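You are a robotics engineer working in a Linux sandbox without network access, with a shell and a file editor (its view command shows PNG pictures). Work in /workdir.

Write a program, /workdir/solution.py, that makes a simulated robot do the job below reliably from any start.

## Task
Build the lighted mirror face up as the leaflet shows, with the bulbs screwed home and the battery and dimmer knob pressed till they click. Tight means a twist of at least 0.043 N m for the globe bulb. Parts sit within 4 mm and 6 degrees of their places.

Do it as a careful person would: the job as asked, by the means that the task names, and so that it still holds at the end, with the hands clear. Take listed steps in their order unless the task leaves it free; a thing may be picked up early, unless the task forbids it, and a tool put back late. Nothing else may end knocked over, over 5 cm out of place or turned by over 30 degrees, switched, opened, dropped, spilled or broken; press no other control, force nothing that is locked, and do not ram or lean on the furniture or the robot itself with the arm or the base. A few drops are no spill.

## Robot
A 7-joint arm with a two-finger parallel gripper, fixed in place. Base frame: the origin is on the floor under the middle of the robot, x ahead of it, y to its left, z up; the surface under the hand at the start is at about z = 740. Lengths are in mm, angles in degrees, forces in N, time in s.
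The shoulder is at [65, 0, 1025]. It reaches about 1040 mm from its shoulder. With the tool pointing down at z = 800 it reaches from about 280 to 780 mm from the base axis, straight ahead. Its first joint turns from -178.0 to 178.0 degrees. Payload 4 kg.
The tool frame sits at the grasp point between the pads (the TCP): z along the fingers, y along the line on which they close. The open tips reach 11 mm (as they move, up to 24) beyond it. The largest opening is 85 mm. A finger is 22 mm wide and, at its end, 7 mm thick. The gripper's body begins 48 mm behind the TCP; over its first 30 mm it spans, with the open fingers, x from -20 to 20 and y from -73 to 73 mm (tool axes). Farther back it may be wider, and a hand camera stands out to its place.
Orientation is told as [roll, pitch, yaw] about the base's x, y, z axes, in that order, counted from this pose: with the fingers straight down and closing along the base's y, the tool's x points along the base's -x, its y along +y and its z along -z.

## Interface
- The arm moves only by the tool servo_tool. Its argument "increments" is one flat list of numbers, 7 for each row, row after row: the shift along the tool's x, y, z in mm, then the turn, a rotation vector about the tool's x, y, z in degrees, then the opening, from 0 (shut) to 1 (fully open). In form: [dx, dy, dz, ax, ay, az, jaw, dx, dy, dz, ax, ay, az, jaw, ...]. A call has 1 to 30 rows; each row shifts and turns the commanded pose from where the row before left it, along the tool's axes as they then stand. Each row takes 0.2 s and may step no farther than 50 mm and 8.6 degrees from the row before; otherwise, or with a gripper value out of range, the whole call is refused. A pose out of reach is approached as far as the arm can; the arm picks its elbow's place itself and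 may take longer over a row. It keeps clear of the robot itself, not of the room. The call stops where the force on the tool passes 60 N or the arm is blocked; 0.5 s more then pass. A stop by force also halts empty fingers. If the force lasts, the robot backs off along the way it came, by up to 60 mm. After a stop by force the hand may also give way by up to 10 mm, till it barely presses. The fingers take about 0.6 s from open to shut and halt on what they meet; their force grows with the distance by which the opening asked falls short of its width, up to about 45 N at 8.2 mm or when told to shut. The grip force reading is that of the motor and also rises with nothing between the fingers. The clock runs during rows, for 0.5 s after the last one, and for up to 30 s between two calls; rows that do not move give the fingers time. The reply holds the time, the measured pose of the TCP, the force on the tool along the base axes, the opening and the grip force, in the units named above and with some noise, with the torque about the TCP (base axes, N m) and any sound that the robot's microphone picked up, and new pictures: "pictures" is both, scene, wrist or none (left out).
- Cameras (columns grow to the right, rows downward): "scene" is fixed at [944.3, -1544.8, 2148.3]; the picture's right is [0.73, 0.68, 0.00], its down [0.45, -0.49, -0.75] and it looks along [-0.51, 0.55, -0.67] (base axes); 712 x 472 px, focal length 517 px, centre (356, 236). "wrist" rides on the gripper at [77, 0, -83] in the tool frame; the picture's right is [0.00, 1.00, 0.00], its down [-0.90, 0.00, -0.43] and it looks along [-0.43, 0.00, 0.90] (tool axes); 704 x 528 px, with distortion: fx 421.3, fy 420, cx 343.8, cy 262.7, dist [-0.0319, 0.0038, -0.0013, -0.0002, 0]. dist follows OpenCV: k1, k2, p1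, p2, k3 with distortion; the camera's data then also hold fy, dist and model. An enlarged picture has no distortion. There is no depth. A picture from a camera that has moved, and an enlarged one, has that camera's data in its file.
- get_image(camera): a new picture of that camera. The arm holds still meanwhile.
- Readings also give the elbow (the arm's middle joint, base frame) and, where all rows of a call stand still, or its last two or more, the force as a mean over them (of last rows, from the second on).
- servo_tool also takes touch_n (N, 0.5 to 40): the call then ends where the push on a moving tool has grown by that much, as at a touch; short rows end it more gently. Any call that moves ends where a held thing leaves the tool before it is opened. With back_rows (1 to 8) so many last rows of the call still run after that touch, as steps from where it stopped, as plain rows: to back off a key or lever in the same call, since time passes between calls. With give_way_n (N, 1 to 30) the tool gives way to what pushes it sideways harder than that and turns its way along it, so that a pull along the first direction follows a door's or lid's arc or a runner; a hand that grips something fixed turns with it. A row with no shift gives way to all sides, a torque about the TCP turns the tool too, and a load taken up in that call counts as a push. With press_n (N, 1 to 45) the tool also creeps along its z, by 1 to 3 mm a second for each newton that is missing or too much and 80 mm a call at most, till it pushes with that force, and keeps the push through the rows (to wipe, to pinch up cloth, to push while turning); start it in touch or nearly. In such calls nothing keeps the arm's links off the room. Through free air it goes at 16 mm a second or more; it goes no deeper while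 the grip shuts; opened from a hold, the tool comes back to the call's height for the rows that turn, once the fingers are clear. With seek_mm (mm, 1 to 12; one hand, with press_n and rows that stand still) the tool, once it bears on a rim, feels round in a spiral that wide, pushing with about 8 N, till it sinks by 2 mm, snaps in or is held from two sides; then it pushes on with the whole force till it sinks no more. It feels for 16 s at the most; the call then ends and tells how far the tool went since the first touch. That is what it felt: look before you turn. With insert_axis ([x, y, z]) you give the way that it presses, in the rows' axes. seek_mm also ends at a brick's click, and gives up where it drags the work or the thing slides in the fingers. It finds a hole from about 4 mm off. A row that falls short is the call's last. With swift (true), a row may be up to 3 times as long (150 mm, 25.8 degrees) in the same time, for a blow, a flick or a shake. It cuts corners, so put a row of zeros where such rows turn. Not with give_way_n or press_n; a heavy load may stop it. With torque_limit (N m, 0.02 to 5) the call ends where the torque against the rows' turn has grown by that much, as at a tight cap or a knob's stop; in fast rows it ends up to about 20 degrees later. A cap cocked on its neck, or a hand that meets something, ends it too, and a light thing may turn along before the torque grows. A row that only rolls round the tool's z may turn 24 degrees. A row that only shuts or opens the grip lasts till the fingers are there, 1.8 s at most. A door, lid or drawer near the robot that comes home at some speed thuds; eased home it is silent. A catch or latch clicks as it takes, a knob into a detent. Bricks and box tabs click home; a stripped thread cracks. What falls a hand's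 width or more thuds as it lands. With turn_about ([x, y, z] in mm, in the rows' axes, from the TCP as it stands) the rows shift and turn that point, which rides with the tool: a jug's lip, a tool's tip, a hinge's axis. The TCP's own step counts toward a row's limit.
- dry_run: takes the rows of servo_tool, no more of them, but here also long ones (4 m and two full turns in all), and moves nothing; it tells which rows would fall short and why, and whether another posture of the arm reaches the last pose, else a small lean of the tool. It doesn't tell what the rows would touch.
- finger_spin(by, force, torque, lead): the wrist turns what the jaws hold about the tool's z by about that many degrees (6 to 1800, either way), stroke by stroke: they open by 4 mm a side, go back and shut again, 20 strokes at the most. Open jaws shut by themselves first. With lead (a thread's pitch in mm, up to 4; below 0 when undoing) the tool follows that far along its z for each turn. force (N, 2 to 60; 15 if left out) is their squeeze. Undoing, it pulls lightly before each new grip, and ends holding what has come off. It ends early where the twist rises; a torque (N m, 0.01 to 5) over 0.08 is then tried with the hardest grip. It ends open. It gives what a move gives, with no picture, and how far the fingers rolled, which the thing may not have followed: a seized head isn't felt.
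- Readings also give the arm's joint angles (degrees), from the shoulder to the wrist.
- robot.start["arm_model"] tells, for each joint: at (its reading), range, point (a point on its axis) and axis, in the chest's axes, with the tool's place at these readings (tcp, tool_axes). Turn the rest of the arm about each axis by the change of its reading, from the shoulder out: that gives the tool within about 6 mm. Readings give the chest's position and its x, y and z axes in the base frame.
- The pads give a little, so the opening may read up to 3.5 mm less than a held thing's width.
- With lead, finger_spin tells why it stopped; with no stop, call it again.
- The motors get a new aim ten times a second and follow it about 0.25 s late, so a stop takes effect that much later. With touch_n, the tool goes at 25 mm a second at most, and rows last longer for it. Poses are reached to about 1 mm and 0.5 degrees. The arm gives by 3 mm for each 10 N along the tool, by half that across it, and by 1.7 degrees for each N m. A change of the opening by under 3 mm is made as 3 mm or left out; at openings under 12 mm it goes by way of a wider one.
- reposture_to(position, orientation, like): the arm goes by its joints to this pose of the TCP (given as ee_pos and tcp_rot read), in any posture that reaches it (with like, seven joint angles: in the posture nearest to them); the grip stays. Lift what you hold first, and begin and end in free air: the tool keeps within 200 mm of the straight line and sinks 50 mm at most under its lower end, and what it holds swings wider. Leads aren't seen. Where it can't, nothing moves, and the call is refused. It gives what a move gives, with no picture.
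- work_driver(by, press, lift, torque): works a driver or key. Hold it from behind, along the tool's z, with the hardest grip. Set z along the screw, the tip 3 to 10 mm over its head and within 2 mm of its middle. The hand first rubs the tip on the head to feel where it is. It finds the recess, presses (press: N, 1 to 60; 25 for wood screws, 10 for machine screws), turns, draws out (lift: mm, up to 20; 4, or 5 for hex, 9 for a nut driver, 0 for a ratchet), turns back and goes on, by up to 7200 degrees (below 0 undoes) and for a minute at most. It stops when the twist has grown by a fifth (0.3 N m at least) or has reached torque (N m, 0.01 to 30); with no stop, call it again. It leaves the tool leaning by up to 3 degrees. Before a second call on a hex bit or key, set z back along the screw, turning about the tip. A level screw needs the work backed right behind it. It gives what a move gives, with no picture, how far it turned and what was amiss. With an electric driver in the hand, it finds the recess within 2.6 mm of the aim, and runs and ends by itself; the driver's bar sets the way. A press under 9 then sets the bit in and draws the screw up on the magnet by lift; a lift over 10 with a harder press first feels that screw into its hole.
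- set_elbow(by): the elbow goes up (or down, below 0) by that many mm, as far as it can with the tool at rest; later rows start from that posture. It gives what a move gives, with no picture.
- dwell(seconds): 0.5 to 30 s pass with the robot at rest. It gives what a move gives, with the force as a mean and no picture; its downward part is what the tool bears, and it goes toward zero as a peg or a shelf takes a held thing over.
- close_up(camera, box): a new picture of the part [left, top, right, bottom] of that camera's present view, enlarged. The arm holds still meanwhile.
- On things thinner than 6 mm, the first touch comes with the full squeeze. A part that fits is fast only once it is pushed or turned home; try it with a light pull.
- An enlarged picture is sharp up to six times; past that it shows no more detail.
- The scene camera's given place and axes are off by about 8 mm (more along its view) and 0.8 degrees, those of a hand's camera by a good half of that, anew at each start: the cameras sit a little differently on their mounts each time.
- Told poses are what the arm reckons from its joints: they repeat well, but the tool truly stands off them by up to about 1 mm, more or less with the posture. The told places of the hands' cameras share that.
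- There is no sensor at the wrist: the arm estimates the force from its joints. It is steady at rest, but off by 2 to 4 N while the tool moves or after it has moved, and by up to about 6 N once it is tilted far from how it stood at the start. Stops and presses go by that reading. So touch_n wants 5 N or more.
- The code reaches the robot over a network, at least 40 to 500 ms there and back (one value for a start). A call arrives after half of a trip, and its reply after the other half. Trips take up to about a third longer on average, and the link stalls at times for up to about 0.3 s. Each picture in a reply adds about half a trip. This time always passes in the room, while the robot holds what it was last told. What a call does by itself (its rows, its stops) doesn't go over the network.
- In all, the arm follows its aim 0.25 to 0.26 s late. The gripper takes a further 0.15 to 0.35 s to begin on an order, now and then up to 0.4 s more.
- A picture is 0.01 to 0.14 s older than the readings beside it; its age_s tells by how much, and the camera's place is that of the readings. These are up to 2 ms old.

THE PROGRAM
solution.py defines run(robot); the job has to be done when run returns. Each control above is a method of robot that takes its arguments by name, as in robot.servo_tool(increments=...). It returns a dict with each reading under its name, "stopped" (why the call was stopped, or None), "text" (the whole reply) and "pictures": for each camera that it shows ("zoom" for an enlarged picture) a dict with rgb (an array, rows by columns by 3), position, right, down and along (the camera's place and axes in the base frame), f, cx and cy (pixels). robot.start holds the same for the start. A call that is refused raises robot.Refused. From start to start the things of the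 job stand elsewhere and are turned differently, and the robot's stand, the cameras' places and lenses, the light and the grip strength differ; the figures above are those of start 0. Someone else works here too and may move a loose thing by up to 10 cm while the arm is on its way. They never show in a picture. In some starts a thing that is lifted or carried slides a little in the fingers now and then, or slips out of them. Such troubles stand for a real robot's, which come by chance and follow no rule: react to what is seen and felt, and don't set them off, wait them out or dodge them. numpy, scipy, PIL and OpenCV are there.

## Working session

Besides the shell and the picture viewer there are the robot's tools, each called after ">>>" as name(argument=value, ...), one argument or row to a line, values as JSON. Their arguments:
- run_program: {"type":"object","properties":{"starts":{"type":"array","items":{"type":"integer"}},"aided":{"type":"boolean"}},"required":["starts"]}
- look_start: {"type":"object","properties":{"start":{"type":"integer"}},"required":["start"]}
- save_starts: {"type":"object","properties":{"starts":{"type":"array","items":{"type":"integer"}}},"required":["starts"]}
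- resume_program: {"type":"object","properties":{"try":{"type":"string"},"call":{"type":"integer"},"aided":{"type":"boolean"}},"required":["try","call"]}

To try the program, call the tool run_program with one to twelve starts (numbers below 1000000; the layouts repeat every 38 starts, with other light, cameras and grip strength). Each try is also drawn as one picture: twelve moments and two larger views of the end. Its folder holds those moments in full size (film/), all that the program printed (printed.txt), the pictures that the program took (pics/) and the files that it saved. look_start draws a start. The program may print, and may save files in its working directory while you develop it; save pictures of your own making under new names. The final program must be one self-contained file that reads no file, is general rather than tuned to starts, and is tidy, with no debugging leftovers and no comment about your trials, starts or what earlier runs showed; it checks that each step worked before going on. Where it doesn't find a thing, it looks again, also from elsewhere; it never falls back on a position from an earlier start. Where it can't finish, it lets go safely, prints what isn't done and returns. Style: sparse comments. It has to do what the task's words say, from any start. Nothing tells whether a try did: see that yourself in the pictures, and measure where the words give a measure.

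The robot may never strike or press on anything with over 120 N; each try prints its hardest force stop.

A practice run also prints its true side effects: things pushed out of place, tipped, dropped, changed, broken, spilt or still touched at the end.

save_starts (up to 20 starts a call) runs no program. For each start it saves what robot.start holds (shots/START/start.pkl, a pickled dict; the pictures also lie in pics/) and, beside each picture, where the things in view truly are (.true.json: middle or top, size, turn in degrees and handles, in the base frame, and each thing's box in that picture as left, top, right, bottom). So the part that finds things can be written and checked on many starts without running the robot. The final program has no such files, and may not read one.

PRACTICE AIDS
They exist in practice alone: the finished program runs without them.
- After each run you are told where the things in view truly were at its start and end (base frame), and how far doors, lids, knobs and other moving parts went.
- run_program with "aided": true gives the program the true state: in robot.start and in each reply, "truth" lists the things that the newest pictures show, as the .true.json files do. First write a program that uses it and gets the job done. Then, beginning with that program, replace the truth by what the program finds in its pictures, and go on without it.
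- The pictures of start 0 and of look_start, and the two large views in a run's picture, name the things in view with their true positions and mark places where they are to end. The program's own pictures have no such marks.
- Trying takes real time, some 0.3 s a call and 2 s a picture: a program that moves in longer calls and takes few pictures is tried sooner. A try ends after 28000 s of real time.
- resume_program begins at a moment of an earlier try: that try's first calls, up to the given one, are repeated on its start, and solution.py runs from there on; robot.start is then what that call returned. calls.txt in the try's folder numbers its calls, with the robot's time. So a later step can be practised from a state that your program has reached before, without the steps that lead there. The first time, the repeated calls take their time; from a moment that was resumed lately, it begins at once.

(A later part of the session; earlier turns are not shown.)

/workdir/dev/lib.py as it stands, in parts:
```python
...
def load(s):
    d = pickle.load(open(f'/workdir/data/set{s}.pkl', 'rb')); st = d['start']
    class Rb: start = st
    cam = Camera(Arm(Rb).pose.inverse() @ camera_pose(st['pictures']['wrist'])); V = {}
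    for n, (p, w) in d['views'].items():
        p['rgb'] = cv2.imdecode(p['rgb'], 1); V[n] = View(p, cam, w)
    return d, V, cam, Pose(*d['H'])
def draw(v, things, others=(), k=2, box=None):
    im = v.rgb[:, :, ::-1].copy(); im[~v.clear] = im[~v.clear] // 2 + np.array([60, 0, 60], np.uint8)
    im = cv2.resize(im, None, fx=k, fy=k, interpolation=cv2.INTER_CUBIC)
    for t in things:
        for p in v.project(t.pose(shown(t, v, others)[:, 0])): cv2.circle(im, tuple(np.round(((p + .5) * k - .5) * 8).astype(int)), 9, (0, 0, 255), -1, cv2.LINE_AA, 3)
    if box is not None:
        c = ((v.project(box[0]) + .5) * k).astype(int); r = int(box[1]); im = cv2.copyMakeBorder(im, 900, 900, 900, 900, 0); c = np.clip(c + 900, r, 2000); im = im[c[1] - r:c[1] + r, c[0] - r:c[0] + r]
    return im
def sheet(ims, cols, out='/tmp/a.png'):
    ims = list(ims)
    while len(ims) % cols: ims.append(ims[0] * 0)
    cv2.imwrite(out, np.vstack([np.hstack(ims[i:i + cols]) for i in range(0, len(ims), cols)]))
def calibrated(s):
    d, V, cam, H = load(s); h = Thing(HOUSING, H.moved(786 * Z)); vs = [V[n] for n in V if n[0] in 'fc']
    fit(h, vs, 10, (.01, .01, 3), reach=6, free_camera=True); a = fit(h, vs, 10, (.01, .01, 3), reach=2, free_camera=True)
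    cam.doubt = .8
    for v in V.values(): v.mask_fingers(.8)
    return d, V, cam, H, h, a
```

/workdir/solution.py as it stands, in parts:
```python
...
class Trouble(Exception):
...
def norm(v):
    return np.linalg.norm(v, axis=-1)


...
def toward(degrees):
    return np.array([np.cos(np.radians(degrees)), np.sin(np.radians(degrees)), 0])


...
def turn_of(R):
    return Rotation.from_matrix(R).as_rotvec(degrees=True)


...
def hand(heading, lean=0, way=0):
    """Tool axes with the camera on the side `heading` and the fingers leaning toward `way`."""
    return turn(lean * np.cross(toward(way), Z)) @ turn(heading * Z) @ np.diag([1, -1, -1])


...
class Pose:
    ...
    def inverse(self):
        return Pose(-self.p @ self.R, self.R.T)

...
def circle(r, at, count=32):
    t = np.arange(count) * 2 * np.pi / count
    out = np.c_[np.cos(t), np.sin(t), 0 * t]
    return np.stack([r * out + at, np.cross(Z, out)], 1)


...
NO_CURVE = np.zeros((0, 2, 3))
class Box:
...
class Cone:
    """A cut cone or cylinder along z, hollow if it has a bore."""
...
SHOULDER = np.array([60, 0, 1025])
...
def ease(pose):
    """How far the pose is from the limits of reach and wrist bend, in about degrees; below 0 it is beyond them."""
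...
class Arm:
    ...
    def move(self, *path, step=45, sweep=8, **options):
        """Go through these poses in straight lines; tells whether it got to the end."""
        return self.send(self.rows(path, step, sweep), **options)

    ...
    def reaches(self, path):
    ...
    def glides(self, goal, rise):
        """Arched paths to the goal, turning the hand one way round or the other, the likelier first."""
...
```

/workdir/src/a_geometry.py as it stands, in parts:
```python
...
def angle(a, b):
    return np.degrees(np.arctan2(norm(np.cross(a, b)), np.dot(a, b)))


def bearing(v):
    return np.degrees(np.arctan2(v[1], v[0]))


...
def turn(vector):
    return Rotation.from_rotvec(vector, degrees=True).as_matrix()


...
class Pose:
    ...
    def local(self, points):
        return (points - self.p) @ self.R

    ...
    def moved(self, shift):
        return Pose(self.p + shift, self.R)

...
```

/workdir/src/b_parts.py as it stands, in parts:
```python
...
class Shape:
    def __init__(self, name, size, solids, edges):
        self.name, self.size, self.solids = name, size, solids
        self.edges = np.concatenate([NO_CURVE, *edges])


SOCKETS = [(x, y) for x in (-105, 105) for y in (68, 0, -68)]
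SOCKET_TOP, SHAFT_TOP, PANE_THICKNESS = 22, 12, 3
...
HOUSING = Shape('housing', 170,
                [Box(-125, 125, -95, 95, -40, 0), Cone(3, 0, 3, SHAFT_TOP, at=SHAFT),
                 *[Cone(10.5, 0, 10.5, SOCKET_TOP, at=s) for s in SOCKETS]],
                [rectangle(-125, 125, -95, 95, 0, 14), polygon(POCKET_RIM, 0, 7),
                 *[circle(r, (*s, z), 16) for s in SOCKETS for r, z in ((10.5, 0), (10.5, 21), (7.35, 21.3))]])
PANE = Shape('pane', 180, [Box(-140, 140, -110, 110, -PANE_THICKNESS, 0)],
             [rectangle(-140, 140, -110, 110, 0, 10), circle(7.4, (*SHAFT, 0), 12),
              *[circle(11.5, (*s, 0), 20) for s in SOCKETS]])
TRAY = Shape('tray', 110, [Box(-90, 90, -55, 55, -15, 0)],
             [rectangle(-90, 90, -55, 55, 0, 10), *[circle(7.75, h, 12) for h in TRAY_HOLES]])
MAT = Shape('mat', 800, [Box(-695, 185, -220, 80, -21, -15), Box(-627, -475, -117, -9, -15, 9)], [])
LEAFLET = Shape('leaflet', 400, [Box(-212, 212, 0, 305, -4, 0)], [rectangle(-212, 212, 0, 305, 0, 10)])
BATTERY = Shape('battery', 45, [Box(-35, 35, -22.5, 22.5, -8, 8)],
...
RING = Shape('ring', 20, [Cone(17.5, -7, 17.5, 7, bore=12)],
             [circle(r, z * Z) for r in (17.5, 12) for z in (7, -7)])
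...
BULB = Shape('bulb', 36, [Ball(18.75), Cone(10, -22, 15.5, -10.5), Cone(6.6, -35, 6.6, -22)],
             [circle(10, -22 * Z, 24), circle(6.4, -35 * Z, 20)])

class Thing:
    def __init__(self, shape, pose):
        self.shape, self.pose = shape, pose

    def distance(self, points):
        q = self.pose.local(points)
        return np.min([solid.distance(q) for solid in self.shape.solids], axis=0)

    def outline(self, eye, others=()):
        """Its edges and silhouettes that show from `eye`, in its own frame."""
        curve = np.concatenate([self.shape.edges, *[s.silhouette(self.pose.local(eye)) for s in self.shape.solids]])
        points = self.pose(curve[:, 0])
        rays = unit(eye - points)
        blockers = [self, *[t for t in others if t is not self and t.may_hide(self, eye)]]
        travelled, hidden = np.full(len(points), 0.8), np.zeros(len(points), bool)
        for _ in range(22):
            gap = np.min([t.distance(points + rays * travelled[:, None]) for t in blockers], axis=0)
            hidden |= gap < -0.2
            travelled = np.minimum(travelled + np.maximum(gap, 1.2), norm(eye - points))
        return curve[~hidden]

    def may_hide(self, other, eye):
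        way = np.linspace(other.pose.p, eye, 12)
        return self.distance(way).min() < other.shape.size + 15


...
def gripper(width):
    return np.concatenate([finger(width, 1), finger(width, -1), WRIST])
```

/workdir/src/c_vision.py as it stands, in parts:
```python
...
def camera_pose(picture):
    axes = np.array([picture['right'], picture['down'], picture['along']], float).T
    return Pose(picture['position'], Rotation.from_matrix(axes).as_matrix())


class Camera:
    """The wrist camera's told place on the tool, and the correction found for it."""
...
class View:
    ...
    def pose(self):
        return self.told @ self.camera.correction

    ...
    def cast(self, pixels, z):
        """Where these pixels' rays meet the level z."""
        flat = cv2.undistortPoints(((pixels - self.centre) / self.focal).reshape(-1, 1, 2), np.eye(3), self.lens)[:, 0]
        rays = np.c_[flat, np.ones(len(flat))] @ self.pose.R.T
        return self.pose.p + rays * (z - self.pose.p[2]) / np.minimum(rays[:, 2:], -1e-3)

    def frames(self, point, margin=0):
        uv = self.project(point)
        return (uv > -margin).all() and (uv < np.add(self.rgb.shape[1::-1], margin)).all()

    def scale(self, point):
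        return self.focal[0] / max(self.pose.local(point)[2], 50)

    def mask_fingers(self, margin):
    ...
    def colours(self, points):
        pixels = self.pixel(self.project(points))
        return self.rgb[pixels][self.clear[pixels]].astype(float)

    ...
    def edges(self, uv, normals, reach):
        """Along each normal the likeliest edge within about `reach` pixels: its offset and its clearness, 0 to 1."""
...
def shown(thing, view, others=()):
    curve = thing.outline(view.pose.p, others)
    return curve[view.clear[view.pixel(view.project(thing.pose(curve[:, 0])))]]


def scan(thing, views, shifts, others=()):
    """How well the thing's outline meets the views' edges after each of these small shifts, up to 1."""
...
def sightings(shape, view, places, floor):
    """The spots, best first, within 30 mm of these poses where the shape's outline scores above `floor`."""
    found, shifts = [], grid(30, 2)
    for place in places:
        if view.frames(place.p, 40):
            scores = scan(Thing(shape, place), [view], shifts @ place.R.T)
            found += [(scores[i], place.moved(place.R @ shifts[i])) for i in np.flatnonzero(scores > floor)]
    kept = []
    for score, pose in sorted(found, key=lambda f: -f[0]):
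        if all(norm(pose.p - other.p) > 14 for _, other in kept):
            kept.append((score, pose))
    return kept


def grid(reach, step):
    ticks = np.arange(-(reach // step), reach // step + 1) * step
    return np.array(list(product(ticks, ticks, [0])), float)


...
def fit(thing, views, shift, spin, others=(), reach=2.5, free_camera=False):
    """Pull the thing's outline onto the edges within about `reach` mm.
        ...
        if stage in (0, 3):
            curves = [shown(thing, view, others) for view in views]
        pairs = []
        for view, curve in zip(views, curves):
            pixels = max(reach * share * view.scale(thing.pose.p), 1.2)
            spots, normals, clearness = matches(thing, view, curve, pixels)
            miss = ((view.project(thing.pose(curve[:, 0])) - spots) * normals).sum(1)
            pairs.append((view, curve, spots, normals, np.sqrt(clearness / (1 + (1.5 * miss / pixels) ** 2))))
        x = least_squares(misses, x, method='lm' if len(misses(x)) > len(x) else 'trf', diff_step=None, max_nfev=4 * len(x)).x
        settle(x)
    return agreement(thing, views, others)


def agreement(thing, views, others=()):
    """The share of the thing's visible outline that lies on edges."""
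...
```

View /tmp/a.png

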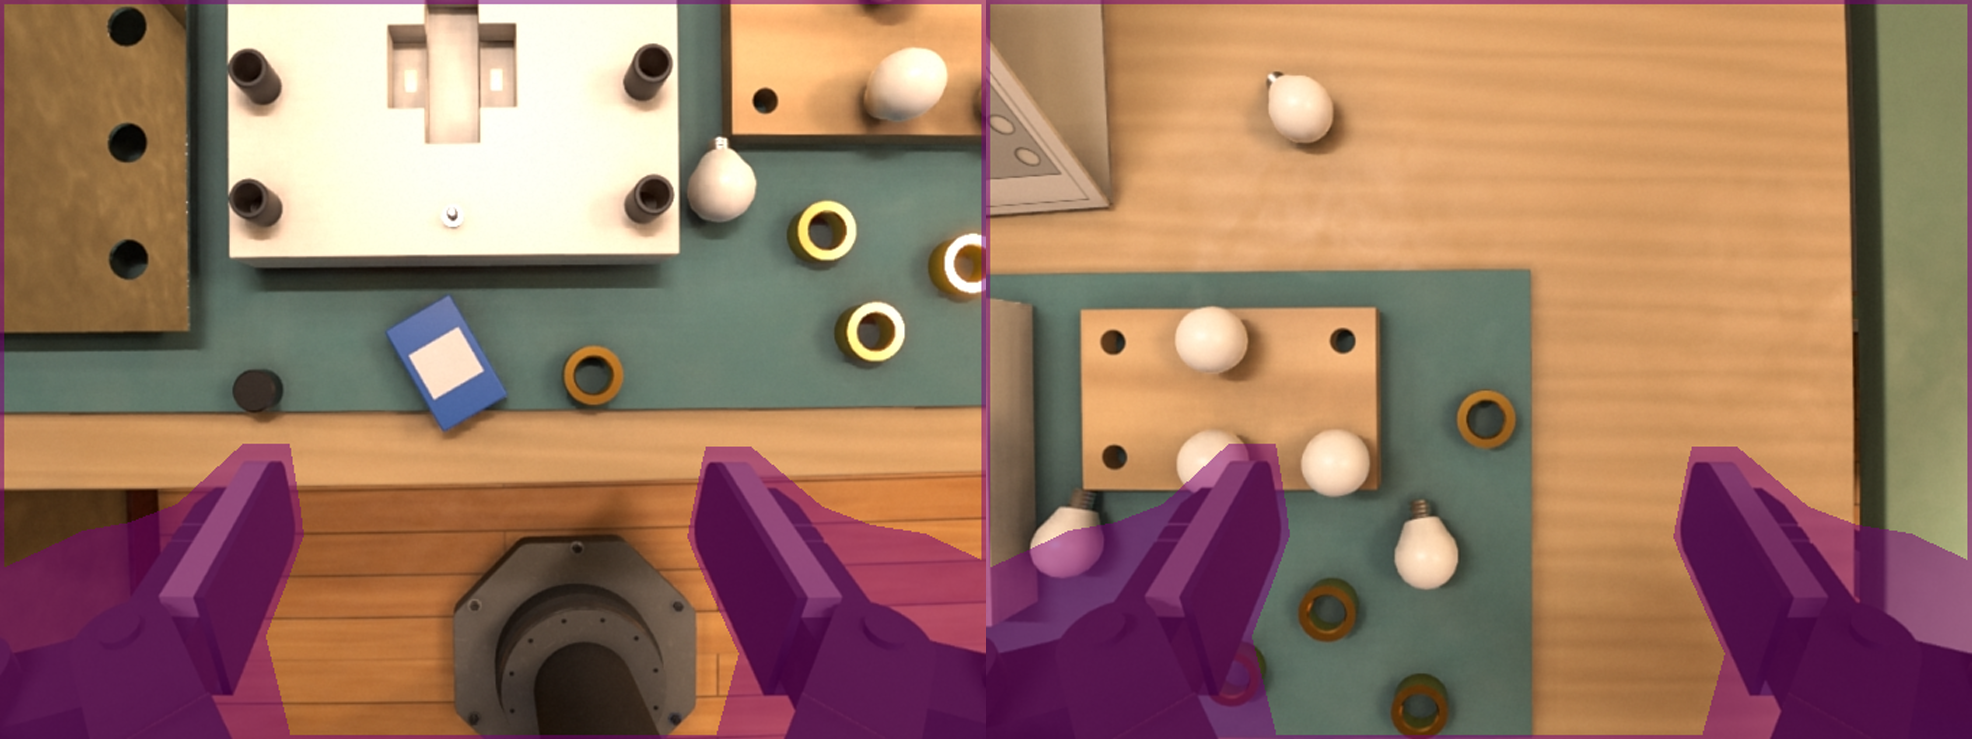

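```bash
cd /workdir; cat > /tmp/t.py <<'EOF'
exec(open('/workdir/dev/lib.py').read())
def best(shape,views,hint,reach,yaws,others):
    sh=grid(30,2); out=[]
    for cell in grid(reach,60):
        for y in yaws:
            pl=Pose(hint.p+cell,turn(y*Z)@hint.R); sc=scan(Thing(shape,pl),views,sh); out.append((sc.max(),pl.moved(sh[sc.argmax()])))
    out.sort(key=lambda o:-o[0]); return out
ims=[]
for s in (1,7,24):
    d,V,cam,H,h,a=calibrated(s); vs=[V[n] for n in V if n[0] in 'fcs']
    t=time.time(); o=best(LEAFLET,vs,H@Pose((0,160,742),turn(60*X)),60,range(-10,11,2),[]); L=Thing(LEAFLET,o[0][1])
    print(s,[round(x[0],2) for x in o[:6]],time.time()-t); a=fit(L,vs,5,3,[h],reach=5); print('  leaflet',a,H.local(L.pose.p),bearing(H.R.T@L.pose.R[:,0]),angle(L.pose.R[:,2],Z))
    ims+=[draw(V[n],[L],[h],k=.68) for n in ('c0','c1','c3','side')]
    for shape,hint in ((TRAY,(255,35,761)),(PANE,(-295,-25,773))):
        t=time.time(); o=best(shape,vs[5:],H@Pose(hint),60,(-2,0,2),[]); T=Thing(shape,o[0][1]); a=fit(T,vs,5,(.01,.01,2),[h])
        print('  ',shape.name,[round(x[0],2) for x in o[:6]],round(a,2),h.pose.local(T.pose.p),bearing(h.pose.R.T@T.pose.R[:,0]),time.time()-t)
sheet(ims,4)
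EOF
python /tmp/t.py
```

```text
1 [np.float64(0.87), np.float64(0.77), np.float64(0.77), np.float64(0.76), np.float64(0.72), np.float64(0.71)] 3.7485694885253906
  leaflet 0.7944707205422893 [-51.33 157.93 743.57] 6.432930649659358 60.24928437706633
   tray [np.float64(0.69), np.float64(0.56), np.float64(0.51), np.float64(0.35), np.float64(0.33), np.float64(0.29)] 0.56 [254.93  35.39 -24.19] 0.06625990362013438 0.8138353824615479
   pane [np.float64(0.81), np.float64(0.44), np.float64(0.44), np.float64(0.43), np.float64(0.37), np.float64(0.29)] 0.73 [-294.98  -25.68  -13.63] 0.17366458471086496 1.1218762397766113
7 [np.float64(0.87), np.float64(0.69), np.float64(0.69), np.float64(0.68), np.float64(0.68), np.float64(0.61)] 3.9410157203674316
  leaflet 0.8659082882273195 [-62.81 156.64 744.29] 0.06306821763923563 60.128957160518944
   tray [np.float64(0.63), np.float64(0.49), np.float64(0.48), np.float64(0.37), np.float64(0.34), np.float64(0.34)] 0.61 [255.22  34.66 -24.42] -0.051938634396532846 0.7635757923126221
   pane [np.float64(0.83), np.float64(0.44), np.float64(0.43), np.float64(0.41), np.float64(0.4), np.float64(0.28)] 0.81 [-295.32  -24.94  -13.34] -0.007270691166478478 1.0649218559265137
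24 [np.float64(0.87), np.float64(0.74), np.float64(0.7), np.float64(0.7), np.float64(0.68), np.float64(0.67)] 3.15751314163208
  leaflet 0.8152811123037869 [-40.13 144.17 740.07] 3.5650271853937614 60.41737993450921
   tray [np.float64(0.66), np.float64(0.57), np.float64(0.49), np.float64(0.36), np.float64(0.34), np.float64(0.33)] 0.47 [255.5   34.05 -24.5 ] -0.2033136663715151 0.5837123394012451
   pane [np.float64(0.68), np.float64(0.62), np.float64(0.51), np.float64(0.35), np.float64(0.33), np.float64(0.33)] 0.64 [-295.42  -24.41  -14.37] -0.19674013271085197 0.823664665222168
```

View /tmp/a.png

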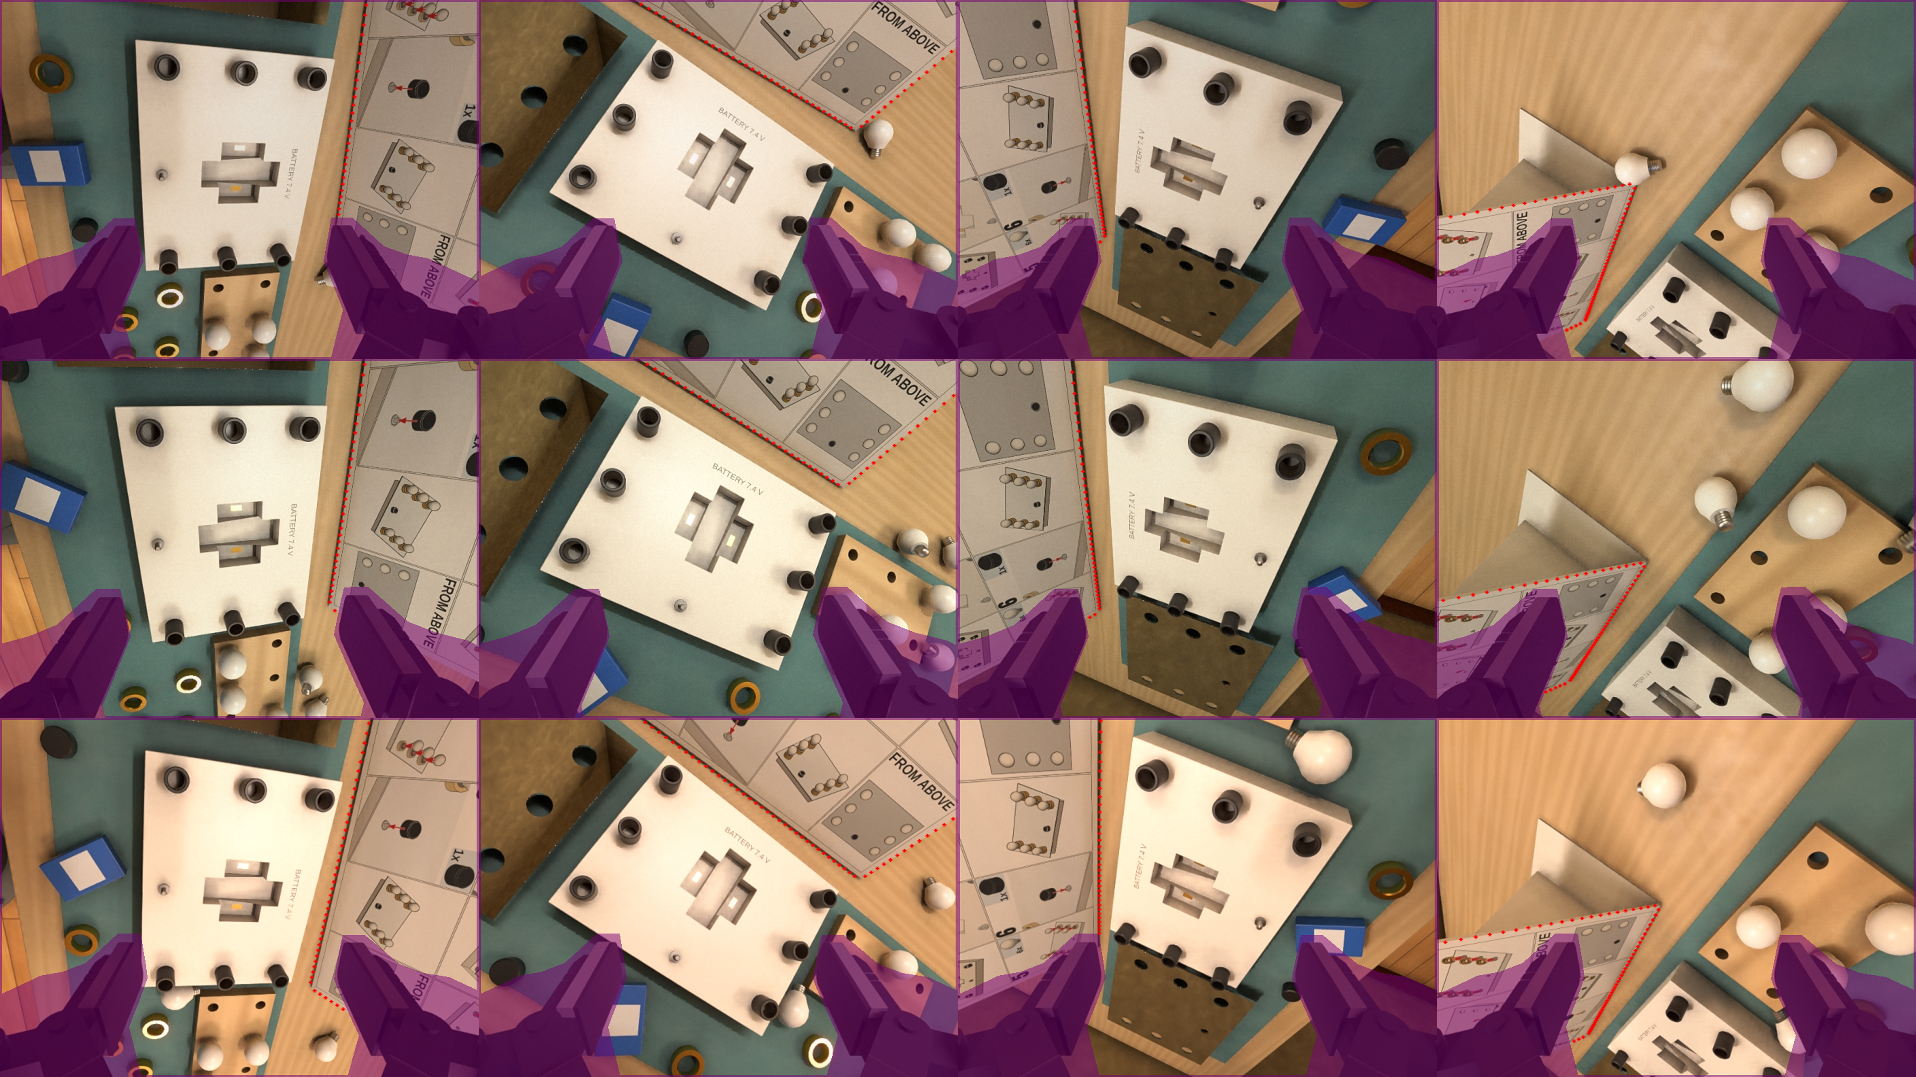

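```bash
cd /workdir; python - <<'EOF'
s=open('src/b_parts.py').read()
s=s.replace("[Box(-212, 212, 0, 305, -4, 0)]","[Box(-212, 212, 0, 305, -200, 0)]")
s=s.replace('''        self.edges = np.concatenate([NO_CURVE, *edges])
''','''        self.edges = np.concatenate([NO_CURVE, *edges])
        self.spheres = np.array([(*p, 1) for p in self.edges[::3, 0]] + [(0, 0, 0, s.r) for s in solids if type(s) is Ball])
''')
s=s.replace('''

class Thing:''','''GLOBE = Shape('globe', 20, BULB.solids[:1], [])
SOCKET = Shape('socket', 25, [Cone(10.5, 0, 10.5, SOCKET_TOP)], [circle(10.5, 0 * Z), circle(10.5, 21 * Z)])


class Thing:''')
open('src/b_parts.py','w').write(s)
s=open('src/c_vision.py').read()
s=s.replace("""    found, shifts = [], grid(30, 2)
    for place in places:
        if view.frames(place.p, 40):
""","""    found = []
    for place in places:
        if view.frames(place.p, 30 * view.scale(place.p)):
            shifts = grid(31, np.clip(2.4 / view.scale(place.p), 1, 2))
""").replace("for i in np.flatnonzero(scores > floor)]","for i in np.argsort(-scores)[:60] if scores[i] > floor]")
s=s.replace("method='lm' if len(misses(x)) > len(x) else 'trf', diff_step=None, max_nfev=4 * len(x)).x","max_nfev=3).x")
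open('src/c_vision.py','w').write(s)
EOF
cat > src/e_find.py <<'EOF'

# ---------------------------------------------------------------- finding things

TABLE = 740


def mat_middle(views):
    """Roughly where the teal mat lies within reach, or None."""
    for view in views:
        r, g, b = cv2.GaussianBlur(view.rgb, (0, 0), 1).astype(float).transpose(2, 0, 1)
        pixels = np.argwhere((g > 1.12 * r + 4) & (b > 0.98 * r) & (b < 1.15 * g))[:, ::-1]
        if len(pixels) > 100:
            spots = view.cast(pixels, TABLE)
            spots = spots[norm(spots[:, :2]) < 1000]
            if len(spots) > 100:
                return np.percentile(spots, (5, 95), axis=0).mean(0)


def disc(centre, r, R=np.eye(3)):
    return np.concatenate([circle(k * r, 0 * Z, int(20 * k))[:, 0] for k in (0.3, 0.65, 1)]) @ R.T + centre


def find_housing(view, level):
    """The housing, told by its pattern of dark sockets on white."""
    below = view.cast(view.centre[None], level)[0]
    sockets = []
    for _, pose in sightings(SOCKET, view, [Pose(below + cell) for cell in grid(360, 60)], 0.4):
        body, around = view.colours(disc(pose(11 * Z), 6)), view.colours(pose(circle(19, 0 * Z)[:, 0]))
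        if len(body) and len(around) and np.median(body) < 0.55 * np.median(around.min(1)):
            sockets.append(pose.p)
    sockets, model, guesses = np.array(sockets[:14]), np.c_[SOCKETS, np.zeros(6)], []
    for (a, b), (m, n) in product(combinations(sockets, 2), product(model, model)):
        if abs(norm(b - a) / max(norm(n - m), 1) - 1) < 0.08:
            R = turn((bearing(b - a) - bearing(n - m)) * Z)
            pose = Pose((a + b - R @ (m + n)) / 2, R)
            misses = norm(pose(model)[:, None] - sockets).min(1)
            if (misses < 9).sum() >= 4 and R[:, 1] @ (pose.p - SHOULDER) > 0:
                guesses.append((np.minimum(misses, 9).sum(), pose))
    for _, pose in sorted(guesses, key=lambda g: g[0])[:3]:
        housing = Thing(HOUSING, pose)
        if fit(housing, [view], 10, (1, 1, 3), reach=6) > 0.5:
            return housing


def find_large(shape, views, hint, reach, yaws, others):
    """The best match of a large outline around `hint`, with its agreement."""
    views = sorted(views, key=lambda view: -len(shown(Thing(shape, hint), view)))[:6]
    shifts, best = grid(30, 2), (-1, hint)
    for cell, yaw in product(grid(reach, 60), yaws):
        place = Pose(hint.p + cell, turn(yaw * Z) @ hint.R)
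        scores = scan(Thing(shape, place), views, shifts)
        best = max(best, (scores.max(), place.moved(shifts[scores.argmax()])), key=lambda b: b[0])
    thing = Thing(shape, best[1])
    return thing, fit(thing, views, 4, 1, others, reach=4)

EOF
cat > src/f_bench.py <<'EOF'

# ---------------------------------------------------------------- moving and looking about the bench

class Bench:
    def __init__(self, robot):
        self.robot, self.arm = robot, Arm(robot)
        self.camera = Camera(self.arm.pose.inverse() @ camera_pose(robot.start['pictures']['wrist']))
        self.things, self.held, self.table = [], None, TABLE

    def gaps(self, poses, width, things, load=None):
        """For each tool pose, the least distance of the hand and its load from these things and the table."""
        spheres = gripper(width)
        if load:
            spheres = np.r_[spheres, np.c_[load.pose(load.shape.spheres[:, :3]), load.shape.spheres[:, 3]]]
        points = np.array([pose(spheres[:, :3]) for pose in poses])
        least = (points[..., 2] - spheres[:, 3]).min(1) - self.table
        for thing in things:
            near = norm(points - thing.pose.p) < thing.shape.size + spheres[:, 3] + 40
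            distances = np.full(near.shape, np.inf)
            distances[near] = thing.distance(points[near])
            least = np.minimum(least, (distances - spheres[:, 3]).min(1))
        return least

    def route(self, goal, then=()):
        """A clear path to the goal from which the poses `then` are in reach too, or None."""
        width = max(self.arm.width, self.arm.jaw)
        needed = min(25, self.gaps([self.arm.pose, goal], width, self.things, self.held).min() - 3)
        for rise in (0, 50, 110, 180):
            for path in self.arm.glides(goal, rise):
                halves = [Pose((a.p + b.p) / 2, b.R) for a, b in zip([self.arm.pose, *path], path)]
                if self.gaps(path + halves, width, self.things, self.held).min() > needed:
                    if self.arm.reaches([*path, *then]):
                        return path

    def travel(self, *goals):
        """Go to the first of these poses that has a clear path."""
        for goal in goals:
            path = self.route(goal)
            if path:
                return self.follow(*path)
        raise Trouble('no clear path')

    def follow(self, *path, **options):
        if not self.arm.move(*path, **options):
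            raise Trouble(self.arm.reply['stopped'] or 'a pose was out of reach')

    def snap(self):
        return View(self.robot.get_image(camera='wrist')['pictures']['wrist'], self.camera, self.arm.width)

    def aimed(self, spot, R, distance, rise=0.12):
        """The tool pose with these axes whose camera sees the spot a little above the picture's middle."""
        mount = self.camera.mount
        return Pose(spot - R @ (mount.p + distance * mount.R @ (0, -rise, 1)), R)

    def roomy(self, poses):
        return [p for p in poses if ease(p) > 3 and self.gaps([p], 85, self.things, self.held)[0] > 25]

    def look(self, spot, distance, swivel=0, lean=25):
        """A picture of the spot from above, or None if there is no place to take it from."""
        out = bearing(spot - SHOULDER)
        poses = [self.aimed(spot, hand(out + swivel, lean + more, out), distance * farther)
                 for farther in (1, 1.2) for more in (0, 10, 20, -12, 30)]
        for pose in self.roomy(poses)[:3]:
            path = self.route(pose)
            if path:
                self.follow(*path)
                return self.snap()

    def close_looks(self, thing):
        """Two pictures of a small thing from side by side."""
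        spot, out = thing.pose.p, bearing(thing.pose.p - SHOULDER)
        around = disc(spot + 8 * Z, 16)
        for distance, swivel, lean in product((210, 260, 330), (0, -50, 50), (15, 28, 40, 52, 2)):
            middle = self.aimed(spot, hand(out + swivel, lean, out), distance)
            pair = sorted([middle.moved(s * 0.21 * distance * middle.R[:, 1]) for s in (1, -1)],
                          key=lambda p: norm(p.p - self.arm.pose.p))
            sight = np.concatenate([np.linspace(around, p(self.camera.mount.p), 24)[2:] for p in pair])
            if len(self.roomy(pair)) < 2 or any(t.distance(sight).min() < 0 for t in self.things if t is not thing):
                continue
            path = self.route(pair[0], pair[1:])
            if path:
                self.follow(*path)
                first = self.snap()
                self.follow(pair[1])
                return [first, self.snap()]
        raise Trouble(f'no view of the {thing.shape.name}')

    def seek_housing(self):
        pictures = self.robot.start['pictures']
        guess = mat_middle([View(pictures[name], self.camera, 85) for name in ('scene', 'wrist')])
        spots = [r * toward(a) + TABLE * Z for a in range(-150, 180, 25) for r in (450, 680)]
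        guess = self.arm.pose.p * (1, 1, 0) + TABLE * Z if guess is None else guess
        for spot in [guess, *sorted(spots, key=lambda s: norm(s - guess))]:
            view = self.look(spot, 400)
            housing = view and find_housing(view, TABLE + 46)
            if housing:
                return housing, view
        raise Trouble('the housing was not found')

    def explore(self):
        """Find the housing, calibrate the camera on it, and map what stands around it."""
        self.housing, first = self.seek_housing()
        self.housing.pose.R = turn(bearing(self.housing.pose.R[:, 0]) * Z)
        say('housing', self.housing.pose.p, bearing(self.housing.pose.R[:, 0]))
        self.things = [self.housing]
        views = [self.look(self.housing.pose.p, *how) for how in ((300, 80, 12), (290, 20, 35), (280, -30, 0), (300, -85, 20))]
        views = [first, *filter(None, views)]
        for reach in (9, 4, 2):
            score = fit(self.housing, views, 10, (0.01, 0.01, 3), reach=reach, free_camera=True)
        say('calibrated', score, self.housing.pose.p, self.camera.correction.p, turn_of(self.camera.correction.R))
        if score < 0.5 or len(views) < 4:
            raise Trouble('the camera could not be calibrated')
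        self.camera.doubt, self.table = 0.6, self.housing.pose.p[2] - 46
        for view in views:
            view.mask_fingers(self.camera.doubt)
        self.frame = Pose(self.housing.pose.p * (1, 1, 0) + self.table * Z, self.housing.pose.R)
        self.things.append(Thing(LEAFLET, self.frame @ Pose((0, 140, 0), turn(60 * X))))
        views += self.survey([(-300, -20), (-190, -150), (10, -150), (190, -130), (380, -130), (400, 110), (220, 130)])
        self.things.pop()
        self.tray = self.locate(TRAY, views, (255, 35, 21), 0, (-2, 0, 2))
        self.things.append(Thing(MAT, self.tray.pose))
        self.locate(LEAFLET, views, (-20, 160, 3), 60, range(-12, 13, 2))
        self.pane = self.locate(PANE, views, (-295, -25, 33), 0, range(-4, 5, 2))
        return views

    def survey(self, spots, swivel=0):
        return list(filter(None, [self.look(self.frame((*spot, 0)), 365, swivel) for spot in spots]))

    def locate(self, shape, views, usual, slope, yaws):
        """Find a large thing, first near where it belongs beside the housing, then with new pictures farther around."""
        hint = self.frame @ Pose(usual, turn(slope * X))
        for reach in (60, 180):
            thing, score = find_large(shape, views, hint, reach, yaws, self.things)
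            say(shape.name, score, self.frame.local(thing.pose.p), turn_of(hint.R.T @ thing.pose.R))
            if score > 0.4:
                self.things.append(thing)
                return thing
            views = views + self.survey([np.add(usual[:2], d) for d in ((-90, -40), (90, -40))], 30)
        raise Trouble(f'the {shape.name} was not found')

EOF
cat > dev/debug.py <<'EOF'

import pickle, sys, time, traceback
np.set_printoptions(suppress=True, precision=2, linewidth=200)
LOG = open('log.txt', 'w'); CALLS = []; TRUTH = []
def say(*a):
    print(f'[{len(CALLS)}]', *[round(float(x), 2) if isinstance(x, (float, np.floating)) else x for x in a], file=LOG, flush=True)
class Recorder:
    def __init__(s, robot): s.robot, s.start, s.Refused = robot, robot.start, robot.Refused
    def __getattr__(s, name):
        def call(**k):
            who = [f.name for f in traceback.extract_stack()[:-1]][-5:]
            try: o = getattr(s.robot, name)(**k)
            except s.Refused as e:
                CALLS.append((name, k, None, who)); say('REFUSED', name, e); raise
            c = dict(o); c['pictures'] = {n: {**p, 'rgb': cv2.imencode('.png', p['rgb'])[1]} for n, p in o.get('pictures', {}).items()}
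            if name != 'get_image': c.pop('truth', None)
            elif 'truth' in o: TRUTH[:] = o['truth']
            CALLS.append((name, k, c, who))
            if o.get('stopped') and 'as much as' not in o['stopped'] and 'twist' not in o['stopped']: say('STOPPED', o['stopped'])
            if 'heard' in o['text']: say('HEARD', [l for l in o['text'].split('\n') if 'heard' in l])
            if 'out of reach' in o['text'] and name != 'dry_run': say('REACH', [l for l in o['text'].split('\n') if 'out of reach' in l])
            return o
        return call
_run = run
def run(robot):
    t = time.time()
    try: _run(Recorder(robot))
    finally:
        say('real time', time.time() - t, 'cpu', time.process_time())
        pickle.dump((dict(robot.start), CALLS), open('calls.pkl', 'wb'))
EOF
cat > dev/collect.py <<'EOF'
def run(robot):
    b = Bench(robot); b.explore(); T = {}
    for tr in [robot.start['truth']] + [c[2]['truth'] for c in CALLS if c[0] == 'get_image']:
        for t in tr: T[(t['name'], tuple(np.round(np.array(t['centre']) / 15)))] = t
    parts = [t for t in T.values() if t['name'].split()[-1] in ('ring', 'knob', 'pack', 'bulb')]
    parts.sort(key=lambda t: -b.frame.local(np.array(t['centre']))[0]); n = 0
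    things = [Thing(GLOBE if 'bulb' in t['name'] else RING, Pose(np.add(t['centre'], (0, 0, 8 if 'bulb' in t['name'] and t['tilt'] < 5 else 0)))) for t in parts]
    b.things += things
    for t, th in zip(parts, things):
        if t['tilt'] < 3 and t['name'].split()[-1] in ('ring', 'bulb'):
            n += 1
            if n not in (2, 5): continue
        try: b.close_looks(th); CALLS[-1][3].append(t)
        except Trouble as e: say('FAIL', e, t)
EOF
cat > mk.sh <<'EOF'
#!/bin/bash
# mk.sh [main file] : debug build ; mk.sh final : clean build
cd /workdir
if [ "$1" = final ]; then cat src/[a-z]_*.py | grep -v '^ *say(' > solution.py
else cat src/[a-y]_*.py ${1:-src/z_run.py} dev/debug.py > solution.py; fi
python -m py_compile solution.py
EOF
chmod +x mk.sh; ./mk.sh dev/collect.py
```

```text
(no output)
```

>>> run_program(
  starts=[24,22,33],
  aided=true,
)

```text
start 24: the program ran to its end; ended at 88 s after 80 calls; force stops 0; side effects: none; picture: runs/020_start24/film.png
truly, at the start (base frame, mm): mirror housing middle [388.0, 630.0, 777.0], turned -46.0 degrees; mirror pane middle [164.0, 823.0, 771.0], turned -46.0 degrees; trim ring middle [690.0, 351.0, 753.0], turned -72.0 degrees; trim ring middle [488.0, 416.0, 753.0], turned 148.0 degrees; trim ring middle [537.0, 338.0, 753.0], turned 54.0 degrees; trim ring middle [328.0, 457.0, 753.0], turned 170.0 degrees; trim ring middle [466.0, 352.0, 753.0], turned -46.0 degrees; trim ring middle [532.0, 255.0, 753.0], turned -168.0 degrees; battery pack middle [272.0, 526.0, 754.0], turned 74.0 degrees; globe bulb middle [465.0, 485.0, 762.0], turned 99.0 degrees; globe bulb middle [566.0, 447.0, 775.0], turned -46.0 degrees; globe bulb middle [615.0, 397.0, 775.0], turned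 -46.0 degrees; globe bulb middle [749.0, 570.0, 756.0], turned -69.0 degrees; globe bulb middle [616.0, 496.0, 775.0], turned -46.0 degrees; globe bulb middle [611.0, 326.0, 762.0], turned 27.0 degrees; black dimmer knob middle [180.0, 597.0, 754.0], turned -87.0 degrees
truly, at the end (base frame, mm): mirror housing middle [388.0, 630.0, 777.0], turned -46.0 degrees; mirror pane middle [164.0, 823.0, 771.0], turned -46.0 degrees; trim ring middle [690.0, 351.0, 753.0], turned -72.0 degrees; trim ring middle [488.0, 416.0, 753.0], turned 148.0 degrees; trim ring middle [537.0, 338.0, 753.0], turned 54.0 degrees; trim ring middle [328.0, 457.0, 753.0], turned 170.0 degrees; trim ring middle [466.0, 352.0, 753.0], turned -46.0 degrees; trim ring middle [532.0, 255.0, 753.0], turned -168.0 degrees; battery pack middle [272.0, 526.0, 754.0], turned 74.0 degrees; globe bulb middle [465.0, 485.0, 762.0], turned 99.0 degrees; globe bulb middle [566.0, 447.0, 775.0], turned -46.0 degrees; globe bulb middle [615.0, 397.0, 775.0], turned -46.0 degrees; globe bulb middle [749.0, 570.0, 756.0], turned -69.0 degrees; globe bulb middle [616.0, 496.0, 775.0], turned -46.0 degrees; globe bulb middle [611.0, 326.0, 762.0], turned 27.0 degrees; black dimmer knob middle [180.0, 597.0, 754.0], turned -87.0 degrees

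start 22: the program ran to its end; ended at 97 s after 84 calls; force stops 0; side effects: none; picture: runs/020_start22/film.png
truly, at the start (base frame, mm): mirror housing middle [365.0, 365.0, 777.0], turned -45.0 degrees; mirror pane middle [139.0, 556.0, 771.0], turned -45.0 degrees; trim ring middle [406.0, 41.0, 750.0], turned 153.0 degrees; trim ring middle [566.0, 33.0, 753.0], turned -152.0 degrees; trim ring middle [523.0, 86.0, 753.0], turned 53.0 degrees; trim ring middle [317.0, 128.0, 750.0], turned -129.0 degrees; trim ring middle [455.0, 163.0, 753.0], turned -46.0 degrees; trim ring middle [494.0, 40.0, 753.0], turned -45.0 degrees; battery pack middle [231.0, 288.0, 754.0], turned 41.0 degrees; globe bulb middle [355.0, 91.0, 756.0], turned 143.0 degrees; globe bulb middle [545.0, 185.0, 775.0], turned -45.0 degrees; globe bulb middle [595.0, 135.0, 775.0], turned -45.0 degrees; globe bulb middle [564.0, 315.0, 762.0], turned 160.0 degrees; globe bulb middle [595.0, 234.0, 775.0], turned -45.0 degrees; globe bulb middle [675.0, 162.0, 762.0], turned -152.0 degrees; black dimmer knob middle [108.0, 364.0, 754.0], turned -59.0 degrees
truly, at the end (base frame, mm): mirror housing middle [365.0, 365.0, 777.0], turned -45.0 degrees; mirror pane middle [139.0, 556.0, 771.0], turned -45.0 degrees; trim ring middle [406.0, 41.0, 750.0], turned 153.0 degrees; trim ring middle [566.0, 33.0, 753.0], turned -152.0 degrees; trim ring middle [523.0, 86.0, 753.0], turned 53.0 degrees; trim ring middle [317.0, 128.0, 750.0], turned -129.0 degrees; trim ring middle [455.0, 163.0, 753.0], turned -46.0 degrees; trim ring middle [494.0, 40.0, 753.0], turned -45.0 degrees; battery pack middle [231.0, 288.0, 754.0], turned 41.0 degrees; globe bulb middle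 [355.0, 91.0, 756.0], turned 143.0 degrees; globe bulb middle [545.0, 185.0, 775.0], turned -45.0 degrees; globe bulb middle [595.0, 135.0, 775.0], turned -45.0 degrees; globe bulb middle [564.0, 315.0, 762.0], turned 160.0 degrees; globe bulb middle [595.0, 234.0, 775.0], turned -45.0 degrees; globe bulb middle [675.0, 162.0, 762.0], turned -152.0 degrees; black dimmer knob middle [108.0, 364.0, 754.0], turned -59.0 degrees

start 33: the program ran to its end; ended at 105 s after 81 calls; force stops 0; side effects: none; picture: runs/020_start33/film.png
truly, at the start (base frame, mm): mirror housing middle [400.0, 471.0, 777.0], turned -45.0 degrees; mirror pane middle [174.0, 662.0, 771.0], turned -45.0 degrees; trim ring middle [482.0, 291.0, 753.0], turned -45.0 degrees; trim ring middle [689.0, 227.0, 753.0], turned 169.0 degrees; trim ring middle [596.0, 131.0, 753.0], turned 153.0 degrees; trim ring middle [411.0, 174.0, 750.0], turned 151.0 degrees; trim ring middle [501.0, 192.0, 753.0], turned 113.0 degrees; trim ring middle [530.0, 146.0, 753.0], turned -45.0 degrees; battery pack middle [378.0, 256.0, 754.0], turned -28.0 degrees; globe bulb middle [531.0, 340.0, 775.0], turned -45.0 degrees; globe bulb middle [581.0, 291.0, 775.0], turned -45.0 degrees; globe bulb middle [593.0, 218.0, 766.0], turned -100.0 degrees; globe bulb middle [544.0, 403.0, 765.0], turned 131.0 degrees; globe bulb middle [668.0, 441.0, 756.0], turned -61.0 degrees; globe bulb middle [807.0, 257.0, 757.0], turned 129.0 degrees; project board middle [375.0, 446.0, 755.0], turned -45.0 degrees
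truly, at the end (base frame, mm): mirror housing middle [400.0, 471.0, 777.0], turned -45.0 degrees; mirror pane middle [174.0, 662.0, 771.0], turned -45.0 degrees; trim ring middle [482.0, 291.0, 753.0], turned -45.0 degrees; trim ring middle [689.0, 227.0, 753.0], turned 169.0 degrees; trim ring middle [596.0, 131.0, 753.0], turned 153.0 degrees; trim ring middle [411.0, 174.0, 750.0], turned 151.0 degrees; trim ring middle [501.0, 192.0, 753.0], turned 113.0 degrees; trim ring middle [530.0, 146.0, 753.0], turned -45.0 degrees; battery pack middle [378.0, 256.0, 754.0], turned -28.0 degrees; globe bulb middle [531.0, 340.0, 775.0], turned -45.0 degrees; globe bulb middle [581.0, 291.0, 775.0], turned -45.0 degrees; globe bulb middle [593.0, 218.0, 766.0], turned -100.0 degrees; globe bulb middle [544.0, 403.0, 765.0], turned 131.0 degrees; globe bulb middle [668.0, 441.0, 756.0], turned -61.0 degrees; globe bulb middle [807.0, 257.0, 757.0], turned 129.0 degrees; black dimmer knob middle [204.0, 468.0, 754.0], turned -49.0 degrees
```

```bash
cd /workdir; tail -n 20 runs/020_*/log.txt
```

```text
==> runs/020_start22/log.txt <==
[6] housing [359.29 365.1  785.84] -45.07
[18] calibrated 0.75 [366.18 365.22 785.12] [ 3.59 -5.18  0.73] [ 0.2  -0.01 -0.12]
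[39] tray 0.57 [255.43  34.79  21.63] [ 0.36 -0.04 -0.04]
[39] leaflet 0.87 [-31.7  153.93   6.03] [-0.21  2.14  1.14]
[39] pane 0.78 [-295.25  -24.93   32.57] [ 0.13  0.27 -0.  ]
[84] real time 69.57 cpu 7.89

==> runs/020_start24/log.txt <==
[12] housing [391.68 629.94 782.04] -45.58
[24] calibrated 0.75 [387.47 629.91 785.52] [-2.59  1.95 -3.83] [-0.14 -0.14  0.09]
[45] tray 0.6 [255.04  35.19  21.71] [0.12 0.07 0.01]
[45] leaflet 0.63 [-39.27 146.71   0.94] [0.7  2.2  1.08]
[45] pane 0.8 [-294.9   -25.23   32.61] [0.13 0.03 0.02]
[80] real time 64.07 cpu 8.26

==> runs/020_start33/log.txt <==
[3] housing [399.08 473.26 790.13] -44.99
[15] calibrated 0.69 [400.75 471.44 785.05] [2.71 1.56 5.07] [ 0.18 -0.02 -0.03]
[36] tray 0.6 [255.35  35.08  21.15] [ 0.26 -0.01 -0.  ]
[36] leaflet 0.88 [-21.65 157.69   4.05] [-0.53  1.35  1.07]
[36] pane 0.72 [-295.11  -25.06   32.39] [ 0.12  0.11 -0.01]
[81] real time 69.05 cpu 7.54
```

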